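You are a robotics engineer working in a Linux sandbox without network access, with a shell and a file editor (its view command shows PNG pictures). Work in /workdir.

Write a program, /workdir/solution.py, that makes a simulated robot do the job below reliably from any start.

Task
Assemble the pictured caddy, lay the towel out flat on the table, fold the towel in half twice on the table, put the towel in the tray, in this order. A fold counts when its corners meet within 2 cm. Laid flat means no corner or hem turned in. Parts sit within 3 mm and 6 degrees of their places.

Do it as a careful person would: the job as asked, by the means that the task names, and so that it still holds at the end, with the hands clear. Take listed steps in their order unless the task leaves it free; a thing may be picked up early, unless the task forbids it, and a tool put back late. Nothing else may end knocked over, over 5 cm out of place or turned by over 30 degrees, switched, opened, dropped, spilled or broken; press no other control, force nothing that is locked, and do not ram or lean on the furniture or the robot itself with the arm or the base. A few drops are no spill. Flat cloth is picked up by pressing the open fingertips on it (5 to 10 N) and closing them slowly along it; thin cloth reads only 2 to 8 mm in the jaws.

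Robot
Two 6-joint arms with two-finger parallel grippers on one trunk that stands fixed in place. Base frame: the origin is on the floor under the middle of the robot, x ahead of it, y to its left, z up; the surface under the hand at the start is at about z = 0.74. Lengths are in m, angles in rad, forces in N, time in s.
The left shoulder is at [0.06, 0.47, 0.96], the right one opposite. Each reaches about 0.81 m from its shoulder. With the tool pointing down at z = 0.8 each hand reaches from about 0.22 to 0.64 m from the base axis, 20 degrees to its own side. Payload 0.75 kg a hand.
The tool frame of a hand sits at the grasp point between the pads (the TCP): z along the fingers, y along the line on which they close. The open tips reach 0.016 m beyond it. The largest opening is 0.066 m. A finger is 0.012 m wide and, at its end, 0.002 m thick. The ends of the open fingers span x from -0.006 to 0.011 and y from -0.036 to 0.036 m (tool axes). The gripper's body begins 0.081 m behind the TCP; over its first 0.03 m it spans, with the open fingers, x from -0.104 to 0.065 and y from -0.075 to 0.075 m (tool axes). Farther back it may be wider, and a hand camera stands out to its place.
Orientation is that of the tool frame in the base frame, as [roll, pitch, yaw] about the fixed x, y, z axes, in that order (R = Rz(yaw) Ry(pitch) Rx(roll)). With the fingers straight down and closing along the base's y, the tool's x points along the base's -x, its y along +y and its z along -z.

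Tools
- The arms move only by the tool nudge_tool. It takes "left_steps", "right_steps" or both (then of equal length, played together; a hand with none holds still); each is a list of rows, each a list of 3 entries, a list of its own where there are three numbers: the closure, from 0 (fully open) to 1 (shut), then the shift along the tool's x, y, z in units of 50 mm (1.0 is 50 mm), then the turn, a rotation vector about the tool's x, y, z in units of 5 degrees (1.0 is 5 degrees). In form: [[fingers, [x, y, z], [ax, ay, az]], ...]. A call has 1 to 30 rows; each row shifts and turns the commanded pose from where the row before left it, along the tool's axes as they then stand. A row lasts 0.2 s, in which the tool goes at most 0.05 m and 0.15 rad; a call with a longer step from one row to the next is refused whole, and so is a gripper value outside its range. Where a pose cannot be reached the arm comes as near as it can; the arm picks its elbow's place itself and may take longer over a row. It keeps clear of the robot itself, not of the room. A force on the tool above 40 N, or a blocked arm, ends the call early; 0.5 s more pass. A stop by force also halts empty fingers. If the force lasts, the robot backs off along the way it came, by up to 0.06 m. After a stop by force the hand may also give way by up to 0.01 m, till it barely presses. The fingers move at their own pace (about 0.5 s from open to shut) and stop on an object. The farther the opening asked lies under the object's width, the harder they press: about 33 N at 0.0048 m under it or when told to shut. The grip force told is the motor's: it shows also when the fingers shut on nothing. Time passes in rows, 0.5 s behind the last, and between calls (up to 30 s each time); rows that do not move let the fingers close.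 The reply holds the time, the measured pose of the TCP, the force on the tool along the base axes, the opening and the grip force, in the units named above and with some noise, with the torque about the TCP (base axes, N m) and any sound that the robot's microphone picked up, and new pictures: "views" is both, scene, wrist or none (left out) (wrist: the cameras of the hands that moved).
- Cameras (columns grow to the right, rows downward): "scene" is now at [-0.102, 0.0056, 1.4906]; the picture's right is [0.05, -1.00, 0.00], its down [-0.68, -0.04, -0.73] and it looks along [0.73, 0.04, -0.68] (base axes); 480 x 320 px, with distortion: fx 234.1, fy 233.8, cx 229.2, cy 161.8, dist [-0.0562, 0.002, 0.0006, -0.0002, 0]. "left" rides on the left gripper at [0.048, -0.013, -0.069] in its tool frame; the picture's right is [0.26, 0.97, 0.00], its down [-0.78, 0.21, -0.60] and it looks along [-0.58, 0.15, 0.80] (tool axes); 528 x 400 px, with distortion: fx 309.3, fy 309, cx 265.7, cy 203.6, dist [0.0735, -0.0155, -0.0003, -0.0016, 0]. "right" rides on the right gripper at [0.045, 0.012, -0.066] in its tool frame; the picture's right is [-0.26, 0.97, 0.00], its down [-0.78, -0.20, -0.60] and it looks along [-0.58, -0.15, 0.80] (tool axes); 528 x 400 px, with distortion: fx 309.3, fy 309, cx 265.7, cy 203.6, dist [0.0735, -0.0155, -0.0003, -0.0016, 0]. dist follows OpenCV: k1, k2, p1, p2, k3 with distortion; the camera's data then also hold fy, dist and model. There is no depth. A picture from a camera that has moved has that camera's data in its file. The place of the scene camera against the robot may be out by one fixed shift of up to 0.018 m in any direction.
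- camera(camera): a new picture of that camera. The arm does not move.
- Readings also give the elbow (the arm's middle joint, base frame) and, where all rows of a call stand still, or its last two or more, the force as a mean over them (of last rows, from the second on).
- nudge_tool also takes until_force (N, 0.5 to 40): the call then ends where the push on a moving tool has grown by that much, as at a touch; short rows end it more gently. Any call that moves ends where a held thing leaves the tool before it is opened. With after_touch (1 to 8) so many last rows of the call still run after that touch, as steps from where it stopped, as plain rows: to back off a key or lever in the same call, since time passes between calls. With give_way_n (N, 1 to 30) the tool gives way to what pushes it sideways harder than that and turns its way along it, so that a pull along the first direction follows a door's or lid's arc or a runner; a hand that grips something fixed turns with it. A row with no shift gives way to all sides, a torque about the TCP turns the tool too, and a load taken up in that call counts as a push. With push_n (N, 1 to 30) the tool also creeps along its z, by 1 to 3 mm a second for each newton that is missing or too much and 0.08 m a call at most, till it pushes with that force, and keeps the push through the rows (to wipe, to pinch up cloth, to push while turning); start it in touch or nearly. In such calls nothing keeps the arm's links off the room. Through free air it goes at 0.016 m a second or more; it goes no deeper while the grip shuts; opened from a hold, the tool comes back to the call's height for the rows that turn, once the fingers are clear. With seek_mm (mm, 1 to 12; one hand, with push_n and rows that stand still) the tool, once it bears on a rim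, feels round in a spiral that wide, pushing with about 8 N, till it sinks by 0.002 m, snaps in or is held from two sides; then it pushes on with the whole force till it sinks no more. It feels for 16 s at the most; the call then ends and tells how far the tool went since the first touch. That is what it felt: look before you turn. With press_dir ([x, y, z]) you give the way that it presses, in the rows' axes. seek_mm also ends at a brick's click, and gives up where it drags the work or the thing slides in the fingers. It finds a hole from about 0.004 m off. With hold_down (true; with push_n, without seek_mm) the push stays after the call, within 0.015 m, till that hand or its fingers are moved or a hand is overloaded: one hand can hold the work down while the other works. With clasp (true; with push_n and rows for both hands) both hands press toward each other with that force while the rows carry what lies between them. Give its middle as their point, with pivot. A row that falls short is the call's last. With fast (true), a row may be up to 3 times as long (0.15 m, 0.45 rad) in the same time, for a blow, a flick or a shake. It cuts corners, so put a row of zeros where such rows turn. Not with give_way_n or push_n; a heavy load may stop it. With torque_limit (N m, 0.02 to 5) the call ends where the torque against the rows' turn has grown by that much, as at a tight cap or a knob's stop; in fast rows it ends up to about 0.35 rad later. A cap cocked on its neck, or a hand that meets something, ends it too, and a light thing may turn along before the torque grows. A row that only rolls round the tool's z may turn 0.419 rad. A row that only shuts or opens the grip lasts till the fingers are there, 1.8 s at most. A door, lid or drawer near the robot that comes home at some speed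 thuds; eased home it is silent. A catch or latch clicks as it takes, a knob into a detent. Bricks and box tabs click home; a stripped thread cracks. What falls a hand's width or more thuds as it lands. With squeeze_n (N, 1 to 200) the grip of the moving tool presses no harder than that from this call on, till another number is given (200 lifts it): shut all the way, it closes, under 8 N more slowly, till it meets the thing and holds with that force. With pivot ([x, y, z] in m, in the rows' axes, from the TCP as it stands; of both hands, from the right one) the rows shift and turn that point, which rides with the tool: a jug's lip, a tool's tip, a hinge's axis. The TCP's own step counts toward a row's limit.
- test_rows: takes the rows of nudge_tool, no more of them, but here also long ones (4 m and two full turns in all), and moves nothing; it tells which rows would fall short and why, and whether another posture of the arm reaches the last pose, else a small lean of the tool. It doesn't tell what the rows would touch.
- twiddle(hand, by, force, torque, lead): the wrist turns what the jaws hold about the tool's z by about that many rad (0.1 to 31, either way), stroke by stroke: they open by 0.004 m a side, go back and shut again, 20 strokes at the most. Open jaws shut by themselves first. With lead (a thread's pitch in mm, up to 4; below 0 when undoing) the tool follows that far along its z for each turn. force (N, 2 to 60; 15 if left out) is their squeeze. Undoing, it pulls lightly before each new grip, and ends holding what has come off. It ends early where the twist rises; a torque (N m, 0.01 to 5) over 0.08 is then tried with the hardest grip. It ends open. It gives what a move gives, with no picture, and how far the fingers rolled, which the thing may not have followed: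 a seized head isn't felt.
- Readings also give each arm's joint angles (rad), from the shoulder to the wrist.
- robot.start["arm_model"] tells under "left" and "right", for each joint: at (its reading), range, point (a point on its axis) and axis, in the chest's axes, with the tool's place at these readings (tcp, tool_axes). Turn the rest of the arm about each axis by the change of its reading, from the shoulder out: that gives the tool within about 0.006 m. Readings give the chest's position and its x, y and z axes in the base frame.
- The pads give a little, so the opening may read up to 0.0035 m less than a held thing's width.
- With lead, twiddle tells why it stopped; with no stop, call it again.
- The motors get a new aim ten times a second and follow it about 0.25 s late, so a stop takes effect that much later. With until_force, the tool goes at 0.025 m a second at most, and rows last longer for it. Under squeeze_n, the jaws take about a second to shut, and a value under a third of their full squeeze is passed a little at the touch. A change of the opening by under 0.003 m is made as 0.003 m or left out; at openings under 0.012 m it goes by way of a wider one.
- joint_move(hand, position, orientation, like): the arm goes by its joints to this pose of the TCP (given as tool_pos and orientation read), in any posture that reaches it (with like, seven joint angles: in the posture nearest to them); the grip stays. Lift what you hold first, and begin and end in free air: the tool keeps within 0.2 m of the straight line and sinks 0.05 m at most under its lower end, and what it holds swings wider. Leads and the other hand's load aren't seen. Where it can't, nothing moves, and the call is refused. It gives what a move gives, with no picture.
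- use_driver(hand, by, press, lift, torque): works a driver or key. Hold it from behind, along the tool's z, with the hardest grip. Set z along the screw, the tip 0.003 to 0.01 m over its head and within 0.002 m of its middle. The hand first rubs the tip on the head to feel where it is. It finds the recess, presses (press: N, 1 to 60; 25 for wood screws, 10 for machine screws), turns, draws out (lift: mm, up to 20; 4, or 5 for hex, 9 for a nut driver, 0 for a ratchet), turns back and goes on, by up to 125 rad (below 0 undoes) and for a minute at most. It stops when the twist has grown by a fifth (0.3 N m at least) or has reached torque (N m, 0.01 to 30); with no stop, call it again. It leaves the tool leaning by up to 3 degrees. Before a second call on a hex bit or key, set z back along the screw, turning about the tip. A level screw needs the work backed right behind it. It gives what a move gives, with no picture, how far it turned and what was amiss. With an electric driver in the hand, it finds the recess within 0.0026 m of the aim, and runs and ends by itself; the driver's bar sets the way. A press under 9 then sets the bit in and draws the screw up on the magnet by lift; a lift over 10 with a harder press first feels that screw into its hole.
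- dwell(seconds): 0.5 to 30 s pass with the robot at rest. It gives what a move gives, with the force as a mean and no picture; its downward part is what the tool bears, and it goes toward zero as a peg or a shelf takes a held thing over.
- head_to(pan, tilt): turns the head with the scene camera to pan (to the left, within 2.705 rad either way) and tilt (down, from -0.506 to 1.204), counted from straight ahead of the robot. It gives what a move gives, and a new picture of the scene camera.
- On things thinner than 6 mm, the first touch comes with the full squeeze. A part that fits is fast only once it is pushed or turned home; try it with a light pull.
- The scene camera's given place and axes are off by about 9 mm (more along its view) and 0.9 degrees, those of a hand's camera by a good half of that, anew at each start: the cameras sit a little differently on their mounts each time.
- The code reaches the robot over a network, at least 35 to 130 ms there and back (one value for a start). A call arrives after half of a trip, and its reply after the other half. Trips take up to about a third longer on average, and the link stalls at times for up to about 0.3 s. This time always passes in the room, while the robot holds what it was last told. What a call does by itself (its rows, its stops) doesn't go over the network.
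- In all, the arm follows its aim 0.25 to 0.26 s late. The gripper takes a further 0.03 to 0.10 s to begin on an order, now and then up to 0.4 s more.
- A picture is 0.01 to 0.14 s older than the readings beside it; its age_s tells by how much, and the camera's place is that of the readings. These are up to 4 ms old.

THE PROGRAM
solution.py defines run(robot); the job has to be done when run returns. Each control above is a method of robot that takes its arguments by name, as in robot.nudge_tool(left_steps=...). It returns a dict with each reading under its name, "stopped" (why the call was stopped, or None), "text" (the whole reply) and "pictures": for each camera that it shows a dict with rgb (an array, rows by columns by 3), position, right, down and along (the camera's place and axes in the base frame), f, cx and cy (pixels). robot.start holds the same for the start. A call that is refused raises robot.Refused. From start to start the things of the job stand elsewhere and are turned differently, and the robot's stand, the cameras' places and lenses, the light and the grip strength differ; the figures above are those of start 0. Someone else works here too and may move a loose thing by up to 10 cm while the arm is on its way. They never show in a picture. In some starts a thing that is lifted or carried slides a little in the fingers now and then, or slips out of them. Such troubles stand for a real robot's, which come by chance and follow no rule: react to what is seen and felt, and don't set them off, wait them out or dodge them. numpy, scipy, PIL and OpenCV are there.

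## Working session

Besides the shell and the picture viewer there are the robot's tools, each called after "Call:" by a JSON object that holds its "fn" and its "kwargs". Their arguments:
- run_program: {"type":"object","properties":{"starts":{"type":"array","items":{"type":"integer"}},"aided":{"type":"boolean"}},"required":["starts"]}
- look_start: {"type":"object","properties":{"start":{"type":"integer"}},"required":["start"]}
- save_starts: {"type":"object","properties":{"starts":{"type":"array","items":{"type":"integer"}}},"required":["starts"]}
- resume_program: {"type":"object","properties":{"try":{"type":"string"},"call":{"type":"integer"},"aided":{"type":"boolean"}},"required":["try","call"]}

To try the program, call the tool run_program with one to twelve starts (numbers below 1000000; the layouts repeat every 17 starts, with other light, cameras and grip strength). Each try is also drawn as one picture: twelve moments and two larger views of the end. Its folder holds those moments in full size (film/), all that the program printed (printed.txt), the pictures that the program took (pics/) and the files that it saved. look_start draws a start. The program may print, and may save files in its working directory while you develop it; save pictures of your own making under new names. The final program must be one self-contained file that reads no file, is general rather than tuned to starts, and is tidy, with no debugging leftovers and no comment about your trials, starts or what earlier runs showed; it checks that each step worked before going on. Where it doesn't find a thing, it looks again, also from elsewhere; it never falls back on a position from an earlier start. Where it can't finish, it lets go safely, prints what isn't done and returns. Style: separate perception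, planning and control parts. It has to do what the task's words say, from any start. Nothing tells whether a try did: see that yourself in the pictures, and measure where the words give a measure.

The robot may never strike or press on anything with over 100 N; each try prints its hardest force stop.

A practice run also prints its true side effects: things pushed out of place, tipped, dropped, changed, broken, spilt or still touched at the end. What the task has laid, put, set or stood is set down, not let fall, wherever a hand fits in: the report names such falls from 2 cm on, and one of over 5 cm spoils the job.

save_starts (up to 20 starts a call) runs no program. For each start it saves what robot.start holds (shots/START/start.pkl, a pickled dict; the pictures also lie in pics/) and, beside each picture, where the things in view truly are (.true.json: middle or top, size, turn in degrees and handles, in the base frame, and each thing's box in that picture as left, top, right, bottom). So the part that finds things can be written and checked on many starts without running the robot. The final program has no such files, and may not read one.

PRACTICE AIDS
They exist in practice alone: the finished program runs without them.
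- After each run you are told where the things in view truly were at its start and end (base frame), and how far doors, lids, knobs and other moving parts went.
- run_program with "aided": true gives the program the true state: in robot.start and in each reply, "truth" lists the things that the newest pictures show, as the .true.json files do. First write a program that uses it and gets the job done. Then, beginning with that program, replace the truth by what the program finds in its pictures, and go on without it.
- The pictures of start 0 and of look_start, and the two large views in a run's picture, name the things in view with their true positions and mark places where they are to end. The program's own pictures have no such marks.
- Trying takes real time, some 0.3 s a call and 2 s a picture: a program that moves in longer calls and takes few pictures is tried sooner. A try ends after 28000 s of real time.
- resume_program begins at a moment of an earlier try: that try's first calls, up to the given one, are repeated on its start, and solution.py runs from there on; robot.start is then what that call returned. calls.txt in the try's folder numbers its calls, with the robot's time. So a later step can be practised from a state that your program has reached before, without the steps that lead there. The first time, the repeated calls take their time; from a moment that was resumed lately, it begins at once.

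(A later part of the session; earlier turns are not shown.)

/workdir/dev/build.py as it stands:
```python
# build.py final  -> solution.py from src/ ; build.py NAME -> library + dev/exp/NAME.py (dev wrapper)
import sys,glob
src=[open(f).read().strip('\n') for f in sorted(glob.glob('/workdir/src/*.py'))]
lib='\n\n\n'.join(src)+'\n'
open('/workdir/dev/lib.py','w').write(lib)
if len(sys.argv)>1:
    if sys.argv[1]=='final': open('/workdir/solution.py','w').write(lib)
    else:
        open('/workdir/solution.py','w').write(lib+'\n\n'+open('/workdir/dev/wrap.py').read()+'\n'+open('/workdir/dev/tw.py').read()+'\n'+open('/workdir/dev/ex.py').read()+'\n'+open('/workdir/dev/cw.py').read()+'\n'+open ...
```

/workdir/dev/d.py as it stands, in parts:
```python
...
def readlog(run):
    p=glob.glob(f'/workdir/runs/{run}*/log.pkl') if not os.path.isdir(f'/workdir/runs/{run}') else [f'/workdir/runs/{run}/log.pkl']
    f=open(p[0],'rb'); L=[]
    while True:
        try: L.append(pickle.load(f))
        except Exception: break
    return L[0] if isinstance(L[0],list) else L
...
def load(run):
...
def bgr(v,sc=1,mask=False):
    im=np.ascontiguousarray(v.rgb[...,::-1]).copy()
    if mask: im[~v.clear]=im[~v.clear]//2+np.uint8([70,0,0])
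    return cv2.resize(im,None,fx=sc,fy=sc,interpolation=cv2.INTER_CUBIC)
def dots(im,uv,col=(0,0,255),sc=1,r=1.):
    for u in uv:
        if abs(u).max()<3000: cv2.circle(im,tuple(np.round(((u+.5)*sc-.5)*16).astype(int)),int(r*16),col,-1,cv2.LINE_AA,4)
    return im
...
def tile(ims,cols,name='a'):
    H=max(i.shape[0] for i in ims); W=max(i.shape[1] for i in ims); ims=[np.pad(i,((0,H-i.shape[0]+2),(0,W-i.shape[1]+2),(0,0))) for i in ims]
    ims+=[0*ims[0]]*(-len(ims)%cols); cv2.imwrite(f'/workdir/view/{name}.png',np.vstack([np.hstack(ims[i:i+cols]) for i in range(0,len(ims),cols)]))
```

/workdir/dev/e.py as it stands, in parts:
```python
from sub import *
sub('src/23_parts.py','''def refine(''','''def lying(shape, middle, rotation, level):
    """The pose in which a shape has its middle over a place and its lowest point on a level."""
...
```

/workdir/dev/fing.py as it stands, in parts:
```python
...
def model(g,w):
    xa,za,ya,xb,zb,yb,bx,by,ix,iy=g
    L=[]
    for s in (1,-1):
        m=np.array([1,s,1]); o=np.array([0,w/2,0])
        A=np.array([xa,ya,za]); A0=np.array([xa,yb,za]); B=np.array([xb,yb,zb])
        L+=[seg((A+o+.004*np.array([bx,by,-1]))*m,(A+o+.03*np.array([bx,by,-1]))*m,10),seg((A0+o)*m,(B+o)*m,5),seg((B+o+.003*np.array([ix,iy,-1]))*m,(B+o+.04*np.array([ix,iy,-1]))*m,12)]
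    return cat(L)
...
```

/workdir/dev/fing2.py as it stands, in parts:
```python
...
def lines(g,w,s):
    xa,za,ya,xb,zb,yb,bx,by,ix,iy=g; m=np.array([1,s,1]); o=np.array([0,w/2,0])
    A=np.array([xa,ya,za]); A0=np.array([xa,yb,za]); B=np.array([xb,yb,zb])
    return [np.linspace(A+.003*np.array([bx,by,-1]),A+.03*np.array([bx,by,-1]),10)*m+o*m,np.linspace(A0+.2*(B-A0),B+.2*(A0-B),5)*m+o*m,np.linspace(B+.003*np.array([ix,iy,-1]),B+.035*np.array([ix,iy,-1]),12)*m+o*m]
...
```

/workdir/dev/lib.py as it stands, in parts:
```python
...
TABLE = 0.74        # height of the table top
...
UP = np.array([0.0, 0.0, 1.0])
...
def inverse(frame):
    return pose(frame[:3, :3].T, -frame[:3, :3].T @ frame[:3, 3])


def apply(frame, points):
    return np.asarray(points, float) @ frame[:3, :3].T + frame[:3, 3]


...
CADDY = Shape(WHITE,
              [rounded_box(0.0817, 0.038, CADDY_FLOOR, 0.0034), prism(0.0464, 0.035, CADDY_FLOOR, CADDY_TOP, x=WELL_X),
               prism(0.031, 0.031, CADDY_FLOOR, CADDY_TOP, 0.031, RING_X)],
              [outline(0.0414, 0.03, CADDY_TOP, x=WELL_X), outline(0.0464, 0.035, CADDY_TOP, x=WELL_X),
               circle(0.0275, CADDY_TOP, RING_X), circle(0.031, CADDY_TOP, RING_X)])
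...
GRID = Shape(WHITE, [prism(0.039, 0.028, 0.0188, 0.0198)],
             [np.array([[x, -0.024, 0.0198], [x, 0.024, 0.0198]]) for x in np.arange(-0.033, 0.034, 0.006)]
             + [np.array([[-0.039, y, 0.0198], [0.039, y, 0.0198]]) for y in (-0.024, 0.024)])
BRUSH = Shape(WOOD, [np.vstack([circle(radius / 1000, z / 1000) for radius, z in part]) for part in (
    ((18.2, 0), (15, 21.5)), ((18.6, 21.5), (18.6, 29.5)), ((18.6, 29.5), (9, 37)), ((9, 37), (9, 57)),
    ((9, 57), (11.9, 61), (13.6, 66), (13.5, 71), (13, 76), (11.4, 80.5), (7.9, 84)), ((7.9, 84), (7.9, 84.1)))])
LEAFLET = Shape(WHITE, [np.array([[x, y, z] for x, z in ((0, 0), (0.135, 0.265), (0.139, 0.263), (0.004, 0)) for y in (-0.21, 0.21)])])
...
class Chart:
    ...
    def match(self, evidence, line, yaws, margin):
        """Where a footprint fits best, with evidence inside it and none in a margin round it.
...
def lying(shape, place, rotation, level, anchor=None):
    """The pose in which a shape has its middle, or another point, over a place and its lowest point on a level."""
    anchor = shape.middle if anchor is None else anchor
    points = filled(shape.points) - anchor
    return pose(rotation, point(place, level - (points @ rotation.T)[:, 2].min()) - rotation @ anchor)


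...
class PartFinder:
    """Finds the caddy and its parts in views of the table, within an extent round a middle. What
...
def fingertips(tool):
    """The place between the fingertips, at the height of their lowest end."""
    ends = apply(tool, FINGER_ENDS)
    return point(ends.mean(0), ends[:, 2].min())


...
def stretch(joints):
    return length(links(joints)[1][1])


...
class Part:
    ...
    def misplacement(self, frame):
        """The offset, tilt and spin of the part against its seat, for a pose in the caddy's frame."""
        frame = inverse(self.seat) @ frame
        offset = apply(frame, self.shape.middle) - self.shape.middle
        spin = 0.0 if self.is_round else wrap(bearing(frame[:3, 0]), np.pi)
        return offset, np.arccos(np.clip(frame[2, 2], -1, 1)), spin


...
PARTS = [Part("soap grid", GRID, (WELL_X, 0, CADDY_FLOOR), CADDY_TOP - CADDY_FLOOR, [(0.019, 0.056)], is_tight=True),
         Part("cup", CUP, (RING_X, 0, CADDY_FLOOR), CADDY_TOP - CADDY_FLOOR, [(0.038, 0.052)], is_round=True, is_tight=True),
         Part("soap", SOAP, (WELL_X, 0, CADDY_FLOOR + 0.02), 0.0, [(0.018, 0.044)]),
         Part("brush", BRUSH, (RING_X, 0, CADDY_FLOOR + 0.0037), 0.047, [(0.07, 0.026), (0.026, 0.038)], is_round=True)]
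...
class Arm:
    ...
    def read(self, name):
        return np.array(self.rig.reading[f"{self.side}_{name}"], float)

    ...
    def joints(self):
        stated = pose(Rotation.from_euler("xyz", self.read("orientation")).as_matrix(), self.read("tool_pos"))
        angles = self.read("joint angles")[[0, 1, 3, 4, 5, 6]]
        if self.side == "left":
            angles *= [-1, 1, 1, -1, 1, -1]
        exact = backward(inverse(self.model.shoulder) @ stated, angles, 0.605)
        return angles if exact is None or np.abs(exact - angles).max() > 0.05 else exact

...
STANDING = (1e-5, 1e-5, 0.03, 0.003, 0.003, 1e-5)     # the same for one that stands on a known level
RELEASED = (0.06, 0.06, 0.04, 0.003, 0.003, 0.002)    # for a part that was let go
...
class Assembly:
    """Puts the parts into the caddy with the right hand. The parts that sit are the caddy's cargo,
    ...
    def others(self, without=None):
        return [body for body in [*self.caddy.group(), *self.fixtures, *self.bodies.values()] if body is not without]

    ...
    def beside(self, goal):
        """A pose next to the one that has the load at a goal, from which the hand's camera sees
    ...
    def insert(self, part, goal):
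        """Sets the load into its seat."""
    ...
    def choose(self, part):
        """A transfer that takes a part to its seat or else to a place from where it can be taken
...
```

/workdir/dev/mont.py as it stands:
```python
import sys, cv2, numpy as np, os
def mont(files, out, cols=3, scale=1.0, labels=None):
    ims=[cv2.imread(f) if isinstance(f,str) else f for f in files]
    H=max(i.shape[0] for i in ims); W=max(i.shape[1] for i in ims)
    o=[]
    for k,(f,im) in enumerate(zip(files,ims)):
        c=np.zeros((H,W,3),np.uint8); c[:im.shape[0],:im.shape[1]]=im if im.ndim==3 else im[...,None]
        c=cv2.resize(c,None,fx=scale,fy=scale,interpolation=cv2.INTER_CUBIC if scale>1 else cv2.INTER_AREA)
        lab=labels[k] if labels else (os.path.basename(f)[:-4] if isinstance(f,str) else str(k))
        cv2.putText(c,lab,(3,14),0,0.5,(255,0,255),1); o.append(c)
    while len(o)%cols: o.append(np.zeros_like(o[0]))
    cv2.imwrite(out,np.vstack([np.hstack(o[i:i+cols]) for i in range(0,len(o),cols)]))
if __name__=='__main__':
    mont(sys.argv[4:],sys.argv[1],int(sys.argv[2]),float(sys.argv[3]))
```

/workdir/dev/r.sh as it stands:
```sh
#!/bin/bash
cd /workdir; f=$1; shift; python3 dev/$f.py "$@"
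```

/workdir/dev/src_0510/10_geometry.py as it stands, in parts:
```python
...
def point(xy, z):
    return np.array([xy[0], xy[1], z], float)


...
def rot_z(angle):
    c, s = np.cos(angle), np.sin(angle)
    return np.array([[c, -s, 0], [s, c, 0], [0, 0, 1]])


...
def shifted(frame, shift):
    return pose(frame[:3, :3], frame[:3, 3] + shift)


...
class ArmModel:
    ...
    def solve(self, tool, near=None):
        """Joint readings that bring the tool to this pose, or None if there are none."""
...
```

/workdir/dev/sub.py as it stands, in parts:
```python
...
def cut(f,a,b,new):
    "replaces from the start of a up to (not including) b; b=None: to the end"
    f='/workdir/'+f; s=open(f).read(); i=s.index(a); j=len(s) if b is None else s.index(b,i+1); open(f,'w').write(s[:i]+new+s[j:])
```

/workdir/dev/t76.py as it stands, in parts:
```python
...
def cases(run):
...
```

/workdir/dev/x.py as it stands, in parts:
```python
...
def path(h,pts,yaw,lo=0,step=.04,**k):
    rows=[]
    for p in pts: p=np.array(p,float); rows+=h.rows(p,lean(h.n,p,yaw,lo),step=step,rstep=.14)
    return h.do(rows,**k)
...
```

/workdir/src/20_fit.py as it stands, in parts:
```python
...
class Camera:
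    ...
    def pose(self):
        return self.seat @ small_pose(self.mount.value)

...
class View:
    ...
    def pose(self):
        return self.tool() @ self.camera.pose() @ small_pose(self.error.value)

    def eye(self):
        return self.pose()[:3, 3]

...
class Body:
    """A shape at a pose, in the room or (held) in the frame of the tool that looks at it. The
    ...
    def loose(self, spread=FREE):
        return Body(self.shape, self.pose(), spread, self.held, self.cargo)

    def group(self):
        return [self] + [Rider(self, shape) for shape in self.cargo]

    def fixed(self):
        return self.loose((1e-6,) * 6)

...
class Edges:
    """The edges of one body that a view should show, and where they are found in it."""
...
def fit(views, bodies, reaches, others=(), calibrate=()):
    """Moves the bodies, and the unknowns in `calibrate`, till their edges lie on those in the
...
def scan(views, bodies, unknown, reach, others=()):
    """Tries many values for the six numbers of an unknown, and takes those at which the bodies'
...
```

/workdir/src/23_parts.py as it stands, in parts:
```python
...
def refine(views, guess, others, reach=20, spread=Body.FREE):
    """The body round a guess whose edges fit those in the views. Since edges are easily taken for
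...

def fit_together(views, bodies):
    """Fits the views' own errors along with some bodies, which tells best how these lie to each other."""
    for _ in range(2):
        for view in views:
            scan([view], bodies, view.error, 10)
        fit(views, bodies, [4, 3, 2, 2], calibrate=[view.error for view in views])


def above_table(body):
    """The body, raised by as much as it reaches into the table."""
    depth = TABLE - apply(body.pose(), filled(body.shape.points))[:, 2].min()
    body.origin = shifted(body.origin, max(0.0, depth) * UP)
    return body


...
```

View /workdir/view/a.png

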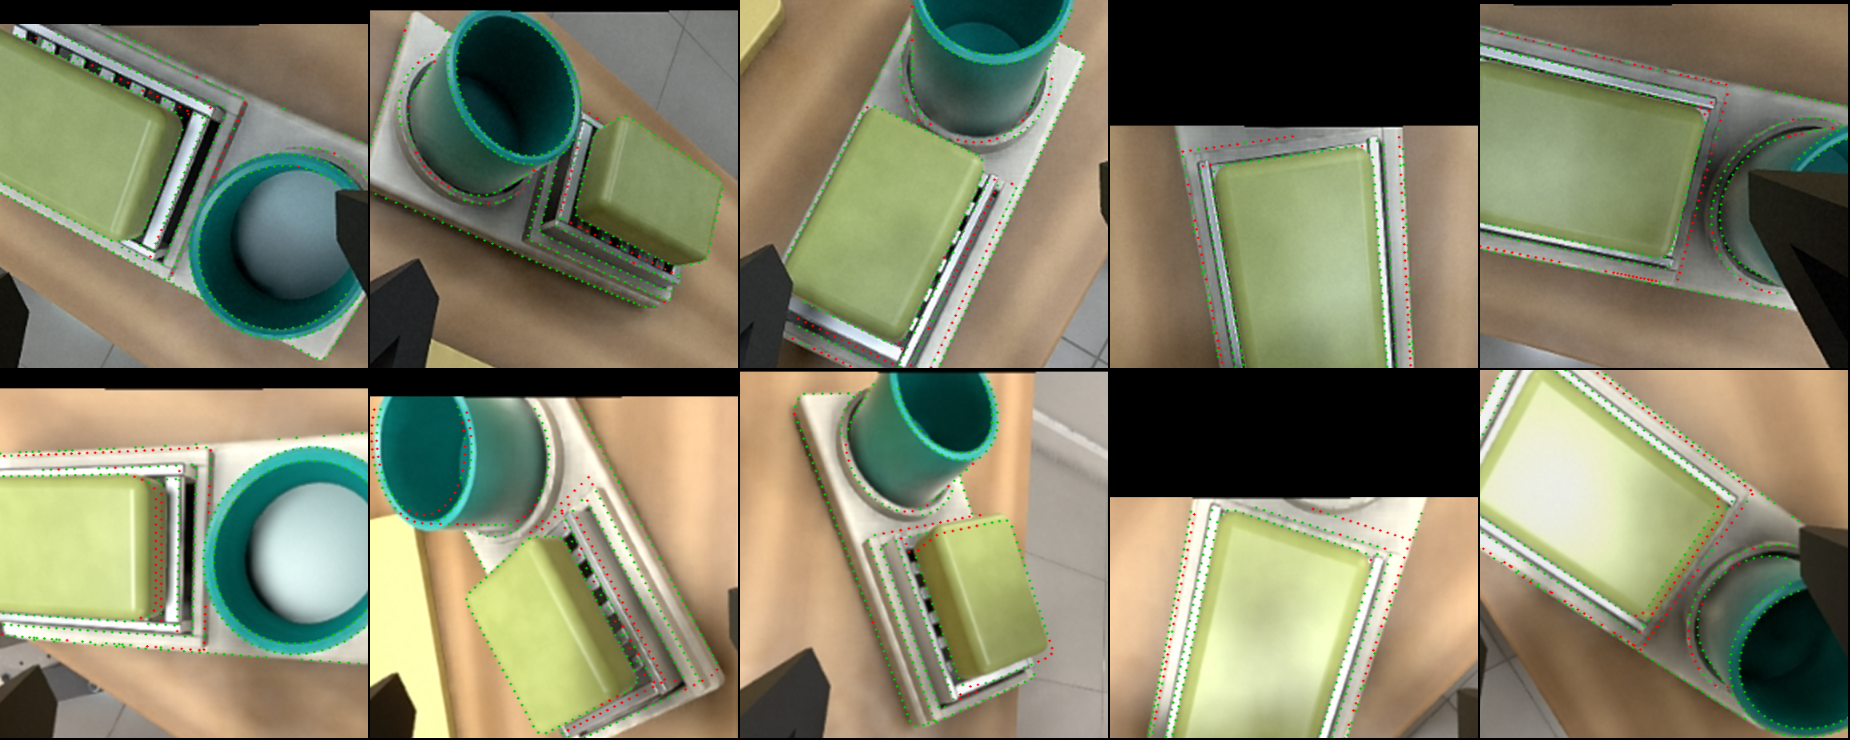

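```bash
cd /workdir; cat > /tmp/e4.py <<'E'
import sys; sys.path.insert(0,'/workdir/dev')
from sub import *
f='src/23_parts.py'
cut(f,'def fit_together(','def above_table','''def pose_on(views, carrier, body, spread):
    """The pose of a body in the frame of another. The views' own errors are fitted along with it."""
    for _ in range(2):
        for view in views:
            scan([view], carrier.group() + [body], view.error, 10)
        body = refine(views, body, carrier.group(), 20, spread)
        fit(views, carrier.group() + [body], [4, 3, 2, 2], calibrate=[view.error for view in views])
    return inverse(carrier.pose()) @ body.pose()


''')
E
python3 /tmp/e4.py; python3 dev/build.py; cat > dev/t77.py <<'E'
from t76 import *
R=[]
for run in sys.argv[1:]:
    for name,c,part,views,C,cargo,true,w in cases(run):
        cargo={s:[p for p in PARTS if p.shape is s][0].seat for s in cargo}
        row=[]; vs=views[:3]
        for sp in (RELEASED,(1e-5,1e-5,.03,.003,.003,.001)):
            for v in views: v.error.value[:]=0
            caddy=Body(CADDY,C,cargo=cargo); body=Body(part.shape,C@part.seat)
            body=refine(vs,body,caddy.group(),40,sp); caddy=refine(vs,caddy,[body],25,STANDING)
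            f=pose_on(vs,caddy.loose(STANDING),body,sp); off,tilt,spin=part.misplacement(f); row.append((off-(true-part.seat)[:3,3])*1000); tl=tilt if sp is RELEASED else tl
        R.append(row); print(name[-7:],c,part.name,'true',((true-part.seat)[:2,3]*1000).round(1),*[r.round(1) for r in row],round(np.degrees(tl),1))
R=np.array(R)[...,:2]; print('mean',R.mean(0),'rms',np.sqrt((R**2).sum(2).mean(0)))
E
time dev/r.sh t77 037 036
```

```text
_start0 92 soap true [-1.3 -0.3] [-0.8 -0.2 -1.3] [-0.7 -0.2 -1.1] 0.6
_start0 112 soap true [ 0.7 -1.2] [-0.6  0.5 -1.2] [-0.6  0.5 -1.2] 0.2
_start0 156 brush true [ 0.4 -2.3] [-0.9  0.1  2.1] [-0.9  0.3  1.6] 0.8
start10 123 soap true [-0.4 -0.4] [-0.   0.3 -0.8] [ 0.   0.3 -0.9] 1.0
start10 144 soap true [ 1.7 -1.3] [-0.5  0.4 -0.5] [-0.6  0.3 -0.7] 1.0
start11 95 soap true [-0.4 -1.2] [ 0.5  0.1 -1. ] [ 0.6  0.  -1.1] 1.1
start11 158 brush true [-0.7 -1.5] [0.2 0.9 1.4] [0.2 1.3 0.5] 1.4
start15 98 soap true [ 1.5 -1.1] [-0.8  0.8 -0.4] [-0.9  0.7 -0.8] 0.8
start15 121 brush true [1.5 0.7] [-1.1 -1.2  1. ] [-1.1 -1.1  0.5] 0.6
_start2 98 soap true [-0.1  0.3] [-0.4 -0.5 -1.2] [ 0.1 -0.5 -2.3] 1.4
_start2 138 brush true [-1.8  1.1] [ 0.8 -0.2  0.8] [ 1.3 -0.2 -0.5] 1.3
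_start3 114 soap true [3.  2.1] [-0.9 -0.8 -1. ] [-0.9 -0.8 -0.8] 1.2
_start3 159 brush true [-0.8 -1.2] [-1.3 -0.3  1. ] [-1.7 -0.5  0.4] 0.9
_start7 91 soap true [1.7 1.7] [-0.7 -0.9 -0.6] [-0.7 -0.9 -0.6] 1.4
_start7 112 brush true [ 0.3 -0.5] [ 0.3 -0.   1.1] [ 0.5 -0.1  0.6] 1.0
_start9 97 soap true [-0.4 -0.7] [-0.1 -0.1 -0.6] [-0.  -0.  -0.6] 1.1
_start9 141 brush true [-0.5  0.9] [0.3 0.8 2.2] [0.1 1.1 1.9] 1.0
_start9 165 brush true [-0.2 -2. ] [0.7 0.  2.4] [0.6 0.  1.1] 1.0
mean [[-0.298 -0.027]
 [-0.26   0.017]] rms [0.904 1.005]
real	1m12.547s
user	2m4.203s
sys	0m1.045s
```

```bash
cd /workdir; grep -v "^  cad" runs/037_start10/notes.txt | sed -n 14,60p | cut -c1-170; grep -v "^  cad" runs/037_start11/notes.txt | sed -n 20,45p | cut -c1-170
```

```text
 track # 71 cup c0.15 [0, -1, -1] t1/0
 picked # 77 w 0.0508 pitch 0.0
 load # 78 cup c0.28 [1, -2, 0] t2/2 inhand [0, 0, 1] [0, 1, 0]
 load # 79 cup c0.27 [1, -1, 0] t10/10 inhand [0, 0, 1] [0, 1, 0]
 in # 81 [0.2, 1.3, -1.0] F [1.5, -1.9, 3.8]
 track # 86 cup c0.19 [1, -3, -2] t0/0
 track # 86 cup c0.18 [1, -2, -2] t1/0
SITS # 86 t 271 cup [-0.7, 0.0, -2.9] a0.7 TRUE [-0.5, -0.7] foot 14 tilt 0
 track # 88 soap c0.27 [0, -1, -2] t1/0 y-0.5
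RETRY # 92 the fingers do not get down to the soap <- assemble move pick_up
survey # 102 cadd c0.18 [0, -3, 0] t0/0 y-0.5 soap c0.26 [1, -1, -2] t0/0 y-0.1 brus c0.21 [1, -2, 0] t1/0
 track # 103 soap c0.26 [0, -1, -2] t0/0 y-0.4
 picked # 107 w 0.043 pitch -0.0
 load # 109 soap c0.16 [1, -3, 9] t1/1 y-0.6 inhand [1, -1, 0] [0, 1, 0]
 load # 110 soap c0.27 [1, -2, -1] t1/0 y-0.1 inhand [0, 0, 9] [-1, 1, 0]
 in # 115 [-0.3, 0.4, -0.6] F [-5.3, -1.1, -3.2]
 track # 120 soap c0.27 [1, -2, -2] t1/0 y0.5
 track # 120 soap c0.27 [1, -2, -2] t1/0 y0.5
SITS # 120 t 372 soap [-1.3, -0.1, -2.8] a0.6 TRUE [-0.4, -0.4] foot 34 tilt 0 yaw -1
 track # 123 soap c0.21 [1, -2, 1] t0/0 y0.3
SITS # 123 t 386 soap [-1.9, 0.8, -0.0] a0.0 TRUE [-0.4, -0.4] foot 34 tilt 0 yaw -1
 track # 124 soap c0.20 [0, -3, 0] t0/0 y0.8
 picked # 129 w 0.043 pitch -0.0
 load # 130 soap c0.27 [1, -2, -1] t1/0 y-0.4 inhand [1, 0, 1] [0, 0, 0]
 load # 131 soap c0.27 [1, -3, 0] t0/0 y-0.5 inhand [1, 0, 2] [0, 0, 0]
 in # 136 [-0.5, -0.5, -1.0] F [0.3, 0.2, -4.1]
 track # 141 soap c0.27 [1, -1, -2] t0/0 y0.5
 track # 141 soap c0.27 [1, -1, -2] t0/0 y0.6
SITS # 141 t 433 soap [0.2, -0.7, -2.7] a0.3 TRUE [1.7, -1.3] foot 34 tilt 0 yaw 0
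 track # 144 soap c0.21 [1, -1, 1] t0/0 y-0.2
SITS # 144 t 447 soap [-0.2, -0.4, 0.0] a0.0 TRUE [1.7, -1.3] foot 34 tilt 0 yaw 0
 track # 145 brus c0.17 [0, -2, 0] t1/0
 picked # 151 w 0.0245 pitch 0.0
  stop # 152 stopped in row 7 (right hand): the held thing left the tool; the comma
RETRY # 152 a move ended early: stopped in row 7 (right hand): the held thing left the tool; the commanded pose is now the measured one <- assemble move insert go play
survey # 164 cadd c0.15 [0, -3, 0] t0/0 y-0.2 brus c0.15 [0, -2, 1] t99/97
 examine # 168 brus c0.17 [0, -1, 1] t100/97
 track # 169 brus c0.17 [-1, -2, 1] t100/97
 picked # 174 w 0.036 pitch 1.5
 load # 175 brus c0.20 [-2, -2, -1] t91/93 inhand [1, 0, 3] [0, 5, 0]
 track # 179 brus c0.20 [0, -3, 0] t97/97
 examine # 183 brus c0.20 [0, -2, 0] t97/97
 track # 184 brus c0.18 [1, -3, 0] t97/97
 picked # 187 w 0.0241 pitch 1.2
RETRY # 187 a place by the caddy is out of reach <- assemble move insert go
survey # 200 cadd c0.16 [0, -2, 0] t0/0 y0.2 brus c0.18 [0, -3, 1] t98/97
 examine # 204 brus c0.18 [1, -2, 1] t98/97
 picked # 77 w 0.0431 pitch -0.2
 load # 78 soap c0.25 [0, -2, 0] t0/2 y1.4 inhand [2, 0, 6] [1, 0, -1]
 load # 79 soap c0.30 [0, -1, 0] t1/2 y-0.2 inhand [1, 0, 7] [1, -1, 0]
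 in # 87 [-0.7, 0.9, -0.8] F [-3.6, -1.1, -3.8]
 track # 92 soap c0.24 [1, -1, -2] t1/0 y-0.0
 track # 92 soap c0.24 [1, -1, -2] t1/0 y0.0
SITS # 92 t 266 soap [-0.3, -0.9, -2.2] a0.8 TRUE [-0.4, -1.2] foot 34 tilt 0 yaw 0
 track # 95 soap c0.22 [1, -1, 0] t0/0 y0.0
SITS # 95 t 280 soap [-0.4, -0.5, 0.0] a0.0 TRUE [-0.4, -1.2] foot 34 tilt 0 yaw 0
 examine # 98 brus c0.14 [2, -1, 3] t100/96
 track # 99 brus c0.11 [-1, 0, 3] t100/96
RETRY # 103 the fingers do not get down to the brush <- assemble move pick_up
survey # 113 cadd c0.16 [0, -1, 0] t0/0 y-0.0 brus c0.12 [3, -1, 2] t99/96
 examine # 117 brus c0.15 [2, 0, 2] t99/96
 track # 118 brus c0.07 [-1, 0, 2] t99/96
 picked # 124 w 0.0352 pitch -2.0
 load # 125 brus c0.17 [1, -1, -1] t93/93 inhand [-2, 0, 7] [3, -3, 0]
 track # 129 brus c0.16 [2, -1, 1] t97/96
 examine # 133 brus c0.12 [1, -2, 1] t96/96
 track # 134 brus c0.16 [-3, -4, 1] t96/96
 picked # 139 w 0.024 pitch 0.9
 load # 140 brus c0.16 [1, -1, 1] t1/1 inhand [1, 0, 2] [1, 1, 0]
 load # 141 brus c0.19 [2, -1, 1] t1/0 inhand [1, 0, 2] [1, 1, 0]
 in # 149 [-0.1, 0.7, 0.6] F [7.2, -0.9, 0.7]
 track # 155 brus c0.09 [1, -2, 1] t2/0
 track # 155 brus c0.09 [1, -2, 1] t2/0
```

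```bash
cd /workdir; cat > dev/t78.py <<'E'
from d import *
for run,a,b in (('037_start10',88,92),('037_start11',99,103)):
    rig,V,T=load(run); L=readlog(run); w=rig.w
    for i in range(a,b+1):
        n,k,r=L[i]; rig.reading.update(r); t=rig.right.tool
        print(i,n,len(k.get('right_steps',[])),(fingertips(t)*1000).round(1),t[:3,2].round(2),r.get('right_ft_force'),r.get('right_torque'),r.get('right_grip_width'),rig.right.joints.round(2),round(stretch(rig.right.joints),3))
    v=[v for v in V['right'] if v.call<=b][-1]
    for n,t in v.truth.items():
        if 'centre' in t: print('  ',n,(apply(w.toMine,t['centre'])*1000).round(),t.get('yaw'),t.get('tilt'))
E
dev/r.sh t78; dev/r.sh t67 037_start10:86:92:r 037_start11:96:103:r
```

```text
88 nudge_tool 3 [ 648.3 -386.   841.4] [ 0.01 -0.   -1.  ] [-25.6, -2.9, -0.7] [0.0, -0.28, 0.0] 0.0661 [ 0.14  1.06  0.49 -0.    1.56  1.43] 0.599
89 nudge_tool 10 [ 651.4 -403.6  764.5] [-0.   -0.01 -1.  ] [-19.9, -2.7, 0.1] [0.17, -0.25, 0.0] 0.0661 [ 0.11  1.15  0.58 -0.01  1.39  1.41] 0.595
90 nudge_tool 4 [ 652.  -403.8  764. ] [ 0. -0. -1.] [15.0, 1.9, -0.1] [-0.1, 0.25, 0.0] 0.0661 [ 0.11  1.15  0.58 -0.01  1.39  1.4 ] 0.595
91 nudge_tool 4 [ 652.9 -403.5  768.9] [ 0. -0. -1.] [-25.4, -2.5, 0.8] [0.13, -0.28, 0.01] 0.0661 [ 0.11  1.15  0.56 -0.01  1.41  1.4 ] 0.596
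92 nudge_tool 5 [ 653.4 -404.4  768.1] [ 0.   -0.01 -1.  ] [-22.1, -3.2, 2.5] [0.07, -0.26, 0.0] 0.0661 [ 0.11  1.15  0.56 -0.01  1.41  1.4 ] 0.596
   sink caddy [ 359. -498.  751.] -94.0 0
   soap grid [ 362. -463.  764.] -94.0 0
   brush cup [ 355. -545.  779.] -117.0 0
   olive soap [ 650. -404.  760.] -71.0 0
   pot brush [ 593. -496.  790.] 161.0 0
   towel [463. 334. 762.] None None
   tray [ 531. -178.  754.] -91.0 0
   yellow soap board [ 575. -421.  744.] -95.0 0
   caddy leaflet [ 812. -257.  873.] -88.0 0
99 nudge_tool 19 [ 652.3 -553.6  823.5] [ 0.27  0.02 -0.96] [-8.9, 1.8, 0.7] [-0.09, 0.08, 0.07] 0.05 [-0.15  0.8   1.07  0.05  1.06 -0.05] 0.549
100 nudge_tool 9 [ 684.7 -553.8  758.5] [ 0.26  0.01 -0.96] [-4.8, 0.1, -0.8] [0.0, -0.28, 0.0] 0.05 [-0.14  1.05  0.81  0.03  1.08  0.02] 0.577
101 nudge_tool 4 [ 683.1 -553.   756. ] [ 0.26  0.01 -0.97] [-14.4, 1.4, -1.7] [-0.14, -0.26, 0.02] 0.05 [-0.14  1.05  0.82  0.04  1.08  0.01] 0.577
102 nudge_tool 4 [ 685.  -555.9  758.8] [ 0.26  0.01 -0.96] [-16.4, 1.8, -1.1] [0.06, -0.31, -0.04] 0.05 [-0.14  1.05  0.8   0.04  1.09  0.01] 0.578
103 nudge_tool 4 [ 685.8 -555.7  759.8] [ 0.26  0.01 -0.96] [-18.0, 2.1, 0.8] [-0.12, -0.24, 0.01] 0.05 [-0.14  1.05  0.8   0.04  1.09  0.01] 0.579
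   sink caddy [ 342. -482.  751.] -112.0 0
   soap grid [ 355. -449.  764.] 68.0 0
   brush cup [ 325. -526.  779.] 19.0 0
   olive soap [ 354. -448.  786.] 68.0 0
   pot brush [ 698. -559.  756.] -93.0 96
   towel [461. 231. 760.] None None
   tray [ 468. -190.  754.] -88.0 0
   yellow soap board [ 516. -465.  744.] -90.0 0
   caddy leaflet [ 816. -293.  873.] -84.0 0
```

View /workdir/view/a.png

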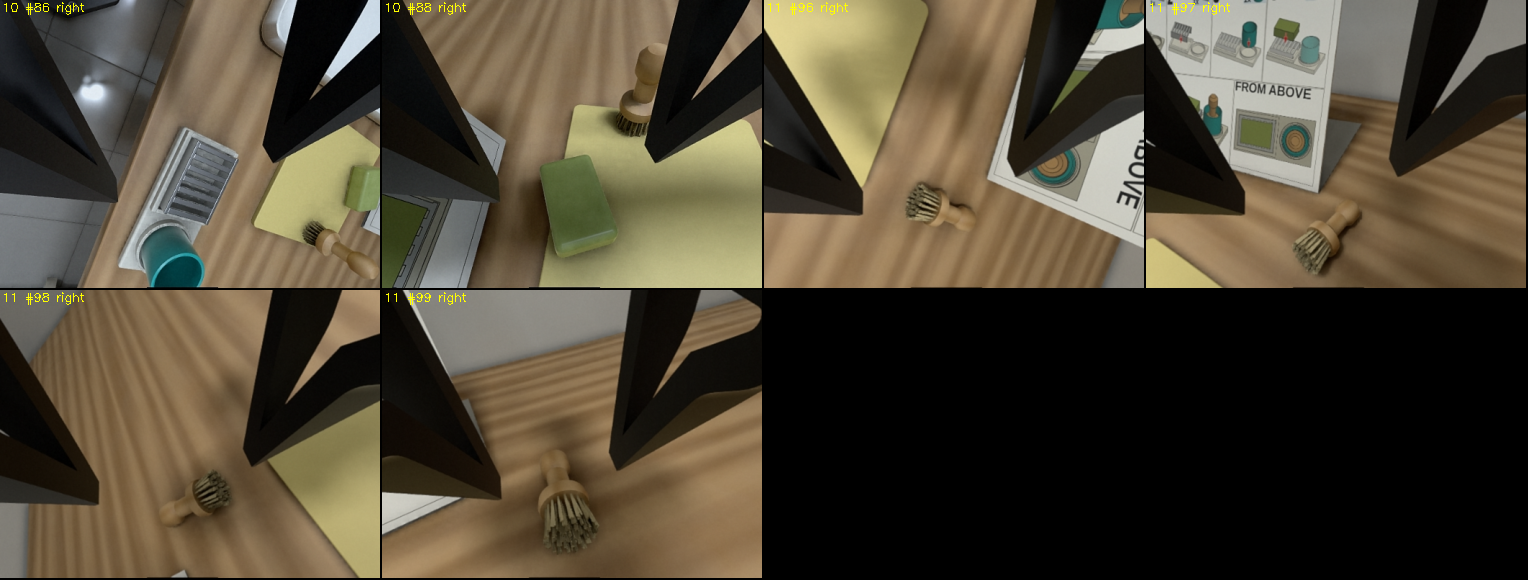

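```bash
cd /workdir; cat > dev/t79.py <<'E'
from d import *
run='037_start10'; rig,V,T=load(run); w=rig.w; L=readlog(run)
for i in range(0,185): rig.reading.update(L[i][2])
v=[v for v in V['right'] if v.call<=184][-1]; T=v.truth; A=Assembly(w)
cd=T['sink caddy']; A.caddy=Body(CADDY,w.toMine@pose(rot_z(np.radians(cd['yaw'])),point(cd['centre'],TABLE)),cargo={p.shape:p.seat for p in PARTS[:3]})
A.fixtures=[w.tray,Body(LEAFLET,pickle.load(open('/workdir/dev/cache/h10.pkll','rb')))]
t=T['pot brush']; print(t)
f=PartFinder([v for v in V['right'] if 180<=v.call<=183],A.others(),w.bare,apply(w.toMine,t['centre']),.1); b=A.bodies[PARTS[3]]=f.part(BRUSH); print(b.clarity,b.pose())
hold,start,end,direct=A.choose(PARTS[3]); print(direct,hold.frame); A.load=Body(BRUSH,hold.frame,held=True)
for h in (0,.03,.052,.07,.1): print(h,A.arm.model.solve(shifted(end,h*UP)@inverse(hold.frame)))
print(A.arm.model.solve(A.beside(end)))
E
dev/r.sh t79; sed -n 60,170p src/10_geometry.py
```

```text
{'name': 'pot brush', 'centre': [0.506, -0.563, 0.757], 'size': [0.038, 0.038, 0.084], 'yaw': 87.0, 'tilt': 97, 'foot_top_z': [0.73, 0.784]}
0.19898079335689545 [[ 0.314 -0.418 -0.853  0.539]
 [-0.68   0.528 -0.509 -0.544]
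 [ 0.663  0.739 -0.119  0.762]
 [ 0.     0.     0.     1.   ]]
True [[-0.362  0.     0.932 -0.062]
 [ 0.     1.     0.     0.   ]
 [-0.932  0.    -0.362  0.033]
 [ 0.     0.     0.     1.   ]]
0 [-0.281  0.9    1.39   0.05   2.031  0.087]
0.03 [-0.281  0.832  1.406  0.051  2.082  0.09 ]
0.052 [-0.281  0.786  1.411  0.053  2.124  0.093]
0.07 [-0.281  0.75   1.411  0.054  2.16   0.095]
0.1 None
[-0.281  0.75   1.411  0.054  2.16   0.095]
    return pose(frame[:3, :3].T, -frame[:3, :3].T @ frame[:3, 3])


def apply(frame, points):
    return np.asarray(points, float) @ frame[:3, :3].T + frame[:3, 3]


def shifted(frame, shift):
    return pose(frame[:3, :3], frame[:3, 3] + shift)


def separation(a, b):
    """Distance and angle between two poses."""
    return length(a[:3, 3] - b[:3, 3]), length(turn_vector(a[:3, :3].T @ b[:3, :3]))


def blend(a, b, share):
    rotation = a[:3, :3] @ turn(share * turn_vector(a[:3, :3].T @ b[:3, :3]))
    return pose(rotation, a[:3, 3] + share * (b[:3, 3] - a[:3, 3]))


def pointing_down(yaw, lean=0.0, toward=0.0):
    """Tool rotation with the fingers down, closing across the heading `yaw`; the fingers are
    then tipped by `lean` to point toward the heading `toward`."""
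    return turn(lean * heading(toward - np.pi / 2)) @ rot_z(yaw) @ np.diag([-1.0, 1.0, -1.0])


UPPER_ARM = np.array([0.06, 0.0, 0.3])
FOREARM = 0.3
WRIST_TO_TCP = 0.1997
JOINT_LOW = np.array([-3.0, -1.78, 0.06, -2.95, -1.78, -2.98])
JOINT_HIGH = np.array([3.0, 1.19, 3.07, 2.95, 2.16, 2.98])
FULL_STRETCH = 0.602  # longest distance from shoulder to wrist that is used


def links(joints):
    """Rotations of the upper arm, forearm and tool; places of the elbow, wrist and TCP."""
    upper = rot_z(joints[0]) @ rot_y(joints[1])
    fore = upper @ rot_y(joints[2])
    tool = fore @ rot_z(joints[3]) @ rot_y(joints[4]) @ rot_z(joints[5])
    elbow = upper @ UPPER_ARM
    wrist = elbow + FOREARM * fore[:, 2]
    return (upper, fore, tool), (elbow, wrist, wrist + WRIST_TO_TCP * tool[:, 2])


def forward(joints):
    """The tool's pose, seen from the shoulder."""
    rotations, places = links(joints)
    return pose(rotations[2], places[2])


def backward(tool, near=None, stretch=FULL_STRETCH):
    """Joint angles for a tool pose seen from the shoulder, or None if it is too far."""
    wrist = tool[:3, 3] - WRIST_TO_TCP * tool[:3, 2]
    span, upper = length(wrist), length(UPPER_ARM)
    if not 0.12 < span < stretch:
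        return None
    waist, slope = bearing(wrist), np.arccos(wrist[2] / span)
    shoulder = (slope - np.arccos((upper**2 + span**2 - FOREARM**2) / (2 * upper * span))
                - np.arctan2(UPPER_ARM[0], UPPER_ARM[2]))
    fore = slope + np.arccos((FOREARM**2 + span**2 - upper**2) / (2 * FOREARM * span))
    m = (rot_z(waist) @ rot_y(fore)).T @ tool[:3, :3]
    joints = np.array([waist, shoulder, fore - shoulder, np.arctan2(m[1, 2], m[0, 2]),
                       np.arccos(np.clip(m[2, 2], -1, 1)), np.arctan2(m[2, 1], -m[2, 0])])
    if near is None:
        return joints
    flipped = joints * [1, 1, 1, 1, -1, 1] + [0, 0, 0, np.pi, 0, np.pi]
    return near + min((wrap(q - near) for q in (joints, flipped)), key=length)


def joint_axes(joints):
    """Each joint's axis and a point on it, seen from the shoulder."""
    (upper, fore, tool), (elbow, wrist, _) = links(joints)
    axes = [UP, upper[:, 1], upper[:, 1], fore[:, 2], (fore @ rot_z(joints[3]))[:, 1], tool[:, 2]]
    return np.array(axes), np.array([np.zeros(3), np.zeros(3), elbow, wrist, wrist, wrist])


class Unknown:
    """Some numbers that are estimated from pictures, expected within `spread` of zero."""

    def __init__(self, *spread):
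        self.spread = np.array(spread, float)
        self.value = np.zeros(len(spread))


class ArmModel:
    """Where an arm's tool and camera truly are for given readings of its joints."""

    def __init__(self, side):
        self.shoulder = pose(position=(0.06, 0.47 if side == "left" else -0.47, 0.96))
        self.offsets = Unknown(0.01, 0.04, 0.04, 0.08, 0.05, 0.05)
        self.stand = Unknown(0.02, 0.02, 0.02, 0.006, 0.006, 0.012)
        self.mount = Unknown(0.01, 0.01, 0.008, 0.006, 0.006, 0.012)
        self.unknowns = [self.offsets, self.stand, self.mount]
        self.floor = lambda places: TABLE + 0.04  # the heights above which the gripper's body has to stay

    def base(self):
        return self.shoulder @ small_pose(self.stand.value)

    def tool(self, joints):
        return self.base() @ forward(joints + self.offsets.value)

    def solve(self, tool, near=None):
        """Joint readings that bring the tool to this pose, or None if there are none."""
        offsets = self.offsets.value
        joints = backward(inverse(self.base()) @ tool, None if near is None else near + offsets)
        if joints is None:
            return None
        joints = joints - offsets
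        usable = ((joints > JOINT_LOW) & (joints < JOINT_HIGH)).all()
        return joints if usable and length(links(joints)[1][1]) < FULL_STRETCH else None
```

```bash
cd /workdir; cat > dev/t80.py <<'E'
from d import *
import re
TN={'grid':'soap grid','cup':'brush cup','soap':'olive soap','brus':'pot brush'}; PN=dict(zip(TN,PARTS)); R=[]
for d in sorted(glob.glob('/workdir/runs/037*')):
    name=os.path.basename(d); rig,V,T=load(name); w=rig.w; lines=open(d+'/notes.txt').read().split('\n')
    for i,l in enumerate(lines):
        if l.startswith('  cad 1'):
            m=re.match(r' load # (\d+) (\w+) \S+ (\[.*?\])',lines[i-1]); m2=re.match(r' load # (\d+) (\w+) \S+ (\[.*?\])',lines[i+1])
            if not m2: m2=m
            v=[v for v in V['right'] if v.call<=int(m[1])][-1]; cd=v.truth['sink caddy']; part=PN[m[2]]
            C=w.toMine@pose(rot_z(np.radians(cd['yaw'])),point(cd['centre'],TABLE)); cargo={p.shape:p.seat for p in PARTS[:PARTS.index(part)]}
            t=v.truth[TN[m[2]]]; other=Body(part.shape,lying(part.shape,apply(w.toMine,t['centre']),np.eye(3) if part.is_round else rot_z(np.radians(t['yaw'])),t['foot_top_z'][0]))
            row=[]; cl=[]
            for sp in (STANDING,(1e-5,1e-5,.03,.003,.003,.002),(.008,.008,.03,.003,.003,.002)):
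                b=refine([v],Body(CADDY,C,cargo=cargo),[other],25,sp); row.append((apply(b.pose(),part.seat[:3,3])-apply(C,part.seat[:3,3]))*1000-eval(m2[3])); cl.append(b.clarity)
            R.append(row); print(name[-3:],m[1],m[2],*[r.round(1) for r in row],np.round(cl,2))
R=np.array(R); print(R.mean(0),np.sqrt((R[...,:2]**2).sum(2).mean(0)))
E
time dev/r.sh t80
```

```text
rt0 42 grid [-0.7  0.4 -1. ] [-0.6  0.3 -0.7] [-0.7  0.4 -1.3] [0.18 0.18 0.18]
rt0 59 cup [-0.8  0.2  0. ] [-0.8  0.1  0. ] [-0.9 -0.2  0.8] [0.17 0.17 0.17]
rt0 77 soap [-1.7  1.  -1. ] [-1.4  1.1 -0.4] [-1.4  1.2 -0.3] [0.18 0.19 0.19]
rt0 98 soap [-1.7  0.7  0. ] [-1.7  0.7  0.1] [-1.7  0.5  0.5] [0.17 0.17 0.17]
rt0 141 brus [-0.9  0.9 -1. ] [-1.1  1.  -1.2] [-1.4  1.  -1.3] [0.13 0.13 0.14]
t10 60 grid [-0.  -0.5 -0. ] [-0.1 -0.3 -0.4] [-0.1 -0.3 -0.3] [0.2  0.19 0.2 ]
t10 78 cup [ 0.6 -1.2 -0. ] [ 0.6 -1.3  0.3] [ 0.5 -1.5  0.7] [0.2 0.2 0.2]
t10 109 soap [-1.  -0.3  1. ] [-1.   0.1 -0.5] [-0.8  0.2 -0.5] [0.17 0.17 0.18]
t10 130 soap [-1.7  1.   0. ] [-1.7  1.5 -1.5] [-1.7  1.4 -1.3] [0.17 0.16 0.17]
t11 42 grid [-1.1  0.5 -0. ] [ 0.1 -0.1 -1.4] [ 0.1 -0.1 -1.4] [0.17 0.21 0.21]
t11 57 cup [-0.9 -0.1 -1. ] [-0.9 -0.4 -0.5] [-0.9 -0.4 -0.4] [0.2 0.2 0.2]
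t11 78 soap [-0.1 -1.4  0. ] [-0.2 -0.3 -1.5] [-0.2 -0.4 -1.5] [0.19 0.19 0.2 ]
t11 140 brus [-0.2 -0.7 -1. ] [-1.1 -0.3 -2.3] [-1.1 -0.2 -2.2] [0.16 0.16 0.16]
t15 44 grid [ 0.5  0.  -0. ] [ 0.6 -0.  -0.1] [ 0.6 -0.1 -0.3] [0.25 0.25 0.25]
t15 66 cup [ 0.4 -1.1  0. ] [ 0.7 -1.9 -0.6] [ 0.7 -1.8 -0.9] [0.14 0.16 0.16]
t15 83 soap [-0.4 -1.8 -0. ] [-0.5 -1.7  0.4] [-0.5 -1.6  0.8] [0.2 0.2 0.2]
t15 106 brus [ 1.   0.2 -0. ] [ 1.2  0.3 -0.6] [ 1.2  0.3 -0.7] [0.15 0.15 0.15]
rt2 44 grid [0.7 0.6 2. ] [1.3 0.3 0.3] [1.2 0.4 0.4] [0.22 0.24 0.24]
rt2 63 cup [-0.7  2.1  1. ] [-0.2  0.6 -1.3] [-0.3  0.8 -0.7] [0.17 0.2  0.2 ]
rt2 82 soap [-0.3  0.6  2. ] [-0.1  0.5  1.2] [-0.2  0.5  1.6] [0.14 0.14 0.14]
rt2 125 brus [ 0.5 -1.3 -0. ] [-0.6  0.5 -3.1] [-0.5  0.4 -3. ] [0.11 0.15 0.15]
rt3 44 grid [-0.1 -0.6 -2. ] [-0.7 -0.1 -0.6] [-0.6 -0.  -0.7] [0.22 0.24 0.24]
rt3 63 cup [-1.7  4.3  0. ] [-1.8  3.9  1. ] [-1.8  4.   0.9] [0.15 0.17 0.17]
rt3 79 soap [-1.9  5.  -1. ] [-2.   5.  -0.8] [-1.8  5.  -1.2] [0.16 0.16 0.16]
rt3 98 soap [-1.2  3.9 -1. ] [-1.   3.8 -1.5] [-1.   3.8 -1.5] [0.16 0.16 0.16]
rt3 122 brus [ 1.2  0.8 -3. ] [ 0.8  0.6 -2.1] [ 0.9  0.7 -2.5] [0.07 0.09 0.08]
rt3 143 brus [ 0.5 -0.3 -2. ] [-0.3 -0.8 -0.5] [-0.7 -0.7 -0.8] [0.09 0.09 0.1 ]
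rt7 42 grid [ 0.4 -0.4 -1. ] [ 0.3 -0.  -0.3] [ 0.2  0.  -0.2] [0.25 0.26 0.26]
rt7 59 cup [ 0.5  4.6 -0. ] [ 0.5  4.6 -0. ] [0.5 4.5 0.1] [0.16 0.16 0.16]
rt7 75 soap [ 1.4 -1.4  1. ] [-0.4 -0.9  2.7] [-0.1 -1.   2.6] [0.2  0.18 0.19]
rt7 96 brus [-0.1 -0.6 -1. ] [-0.2 -0.4 -1. ] [ 0.3 -0.8 -1.5] [0.11 0.1  0.11]
rt9 43 grid [-1.8 -1.  -1. ] [-1.8 -1.1 -0.8] [-1.7 -1.2 -0.7] [0.24 0.24 0.25]
rt9 60 cup [ 0.7 -0.4 -1. ] [-0.5  0.1 -2.1] [-0.5  0.1 -2.1] [0.17 0.17 0.16]
rt9 82 soap [ 0.4  0.5 -1. ] [ 0.2  0.6 -1.4] [ 0.2  0.7 -1.6] [0.18 0.18 0.18]
rt9 123 brus [ 0.   1.1 -2. ] [ 0.1  1.1 -1.9] [-0.1  1.1 -2. ] [0.16 0.16 0.17]
rt9 147 brus [ 0.8  0.5 -1. ] [ 0.8 -0.6  0.3] [ 0.7 -0.6  0.3] [0.13 0.13 0.13]
[[-0.26   0.435 -0.417]
 [-0.378  0.46  -0.635]
 [-0.378  0.453 -0.612]] [1.96  1.88  1.886]
real	0m27.711s
user	0m45.285s
sys	0m1.060s
```

```bash
cd /workdir; grep -h "load\|cad 1" runs/037_start3/notes.txt runs/037_start7/notes.txt | cut -c1-110; cat > dev/t81.py <<'E'
from d import *
ims=[]
for name,calls in (('037_start3',(63,79,98)),('037_start7',(59,))):
    rig,V,T=load(name); w=rig.w; L=readlog(name); print([u.value for u in rig.right.model.unknowns])
    for c in calls:
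        v=[v for v in V['right'] if v.call<=c][-1]; cd=v.truth['sink caddy']; print(c,v.joints,L[v.call][2]['pictures']['right'].get('age_s'),len(L[v.call][1]['right_steps']))
        C=w.toMine@pose(rot_z(np.radians(cd['yaw'])),point(cd['centre'],TABLE)); b=Body(CADDY,C,cargo={GRID:PARTS[0].seat}).fixed()
        im=bgr(v)
        for e in [Edges(v,x,b.group(),4) for x in b.group()]: dots(im,e.pixels,(0,0,255))
        ims.append(im)
tile(ims,2)
E
dev/r.sh t81
```

```text
 load # 44 grid c0.26 [2, -1, 2] t1/1 y-0.3 inhand [1, 0, 0] [-1, 1, 0]
  cad 1 cadd c0.23 [3, -2, 0] t0/0 y0.6 95
 load # 45 grid c0.24 [2, -2, 2] t11/10 y0.3 inhand [1, 0, 0] [0, 1, 0]
 load # 63 cup c0.28 [1, -2, 1] t1/1 inhand [1, 0, 2] [0, 0, 0]
  cad 1 cadd c0.11 [2, -3, 0] t0/0 y-0.4 133
 load # 64 cup c0.25 [2, -2, 0] t10/10 inhand [1, 0, 2] [0, 0, 0]
 load # 79 soap c0.31 [2, -2, 1] t3/4 y0.9 inhand [1, 0, 2] [-4, 0, 0]
  cad 1 cadd c0.06 [4, -4, 0] t0/0 y-0.7 125
 load # 98 soap c0.33 [2, -2, 1] t1/4 y0.0 inhand [0, 0, 1] [-2, 0, 0]
  cad 1 cadd c0.10 [4, -3, 0] t0/0 y0.4 111
 load # 99 soap c0.29 [1, -1, 1] t0/2 y0.3 inhand [0, 0, 1] [-3, 0, 0]
 load # 122 brus c0.18 [2, -2, 3] t0/1 inhand [2, 0, 3] [0, 0, 0]
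  cad 1 cadd c0.07 [3, -2, 0] t0/0 y0.3 139
 load # 143 brus c0.18 [3, -2, 4] t1/1 inhand [2, 0, 3] [1, -1, 0]
  cad 1 cadd c0.08 [3, -1, 0] t0/0 y0.4 136
 load # 144 brus c0.17 [3, -2, 2] t1/1 inhand [1, 0, 4] [1, 0, 0]
 load # 42 grid c0.31 [2, -2, 0] t0/0 y0.5 inhand [0, 0, 0] [-1, 0, 0]
  cad 1 cadd c0.25 [2, -1, 0] t0/0 y-0.3 96
 load # 43 grid c0.30 [2, -1, 1] t11/11 y-0.3 inhand [0, 0, 0] [0, 0, 0]
 load # 59 cup c0.28 [1, -2, 1] t1/1 inhand [0, 0, 1] [1, 0, 0]
  cad 1 cadd c0.18 [2, -2, 0] t0/0 y0.0 124
 load # 60 cup c0.26 [1, -2, 0] t10/10 inhand [0, 0, 1] [1, 0, 0]
 load # 75 soap c0.27 [1, -2, -1] t5/8 y0.2 inhand [-1, 1, 7] [-5, -2, 0]
  cad 1 cadd c0.15 [3, -3, 0] t0/0 y-0.4 118
 load # 76 soap c0.24 [2, -1, -1] t1/3 y0.6 inhand [-1, 1, 6] [-6, -3, 0]
 load # 96 brus c0.17 [2, -2, 2] t1/1 inhand [-1, 0, 0] [1, 0, 0]
  cad 1 cadd c0.12 [1, -3, 0] t0/0 y-0.9 137
 load # 97 brus c0.18 [1, -2, 1] t1/1 inhand [-1, 0, 0] [1, 0, 0]
[array([ 0.004,  0.024, -0.01 , -0.032, -0.034, -0.026]), array([ 0.001, -0.007,  0.018, -0.001,  0.   ,  0.004]), array([-0.   ,  0.002,  0.006, -0.007,  0.   , -0.005])]
63 [-0.122  0.043  2.414  0.033  0.718 -0.027] 0.049 18
79 [ 0.036 -0.01   2.618  0.024  0.573  1.183] 0.048 20
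98 [ 0.042 -0.008  2.607  0.027  0.582  1.18 ] 0.026 20
[array([ 0.002,  0.011, -0.007, -0.032,  0.019,  0.052]), array([-0.001, -0.002,  0.008,  0.   , -0.004,  0.001]), array([-0.004,  0.008,  0.007, -0.003,  0.005, -0.004])]
59 [-0.529  0.17   2.229  0.031  0.725 -0.08 ] 0.097 14
```

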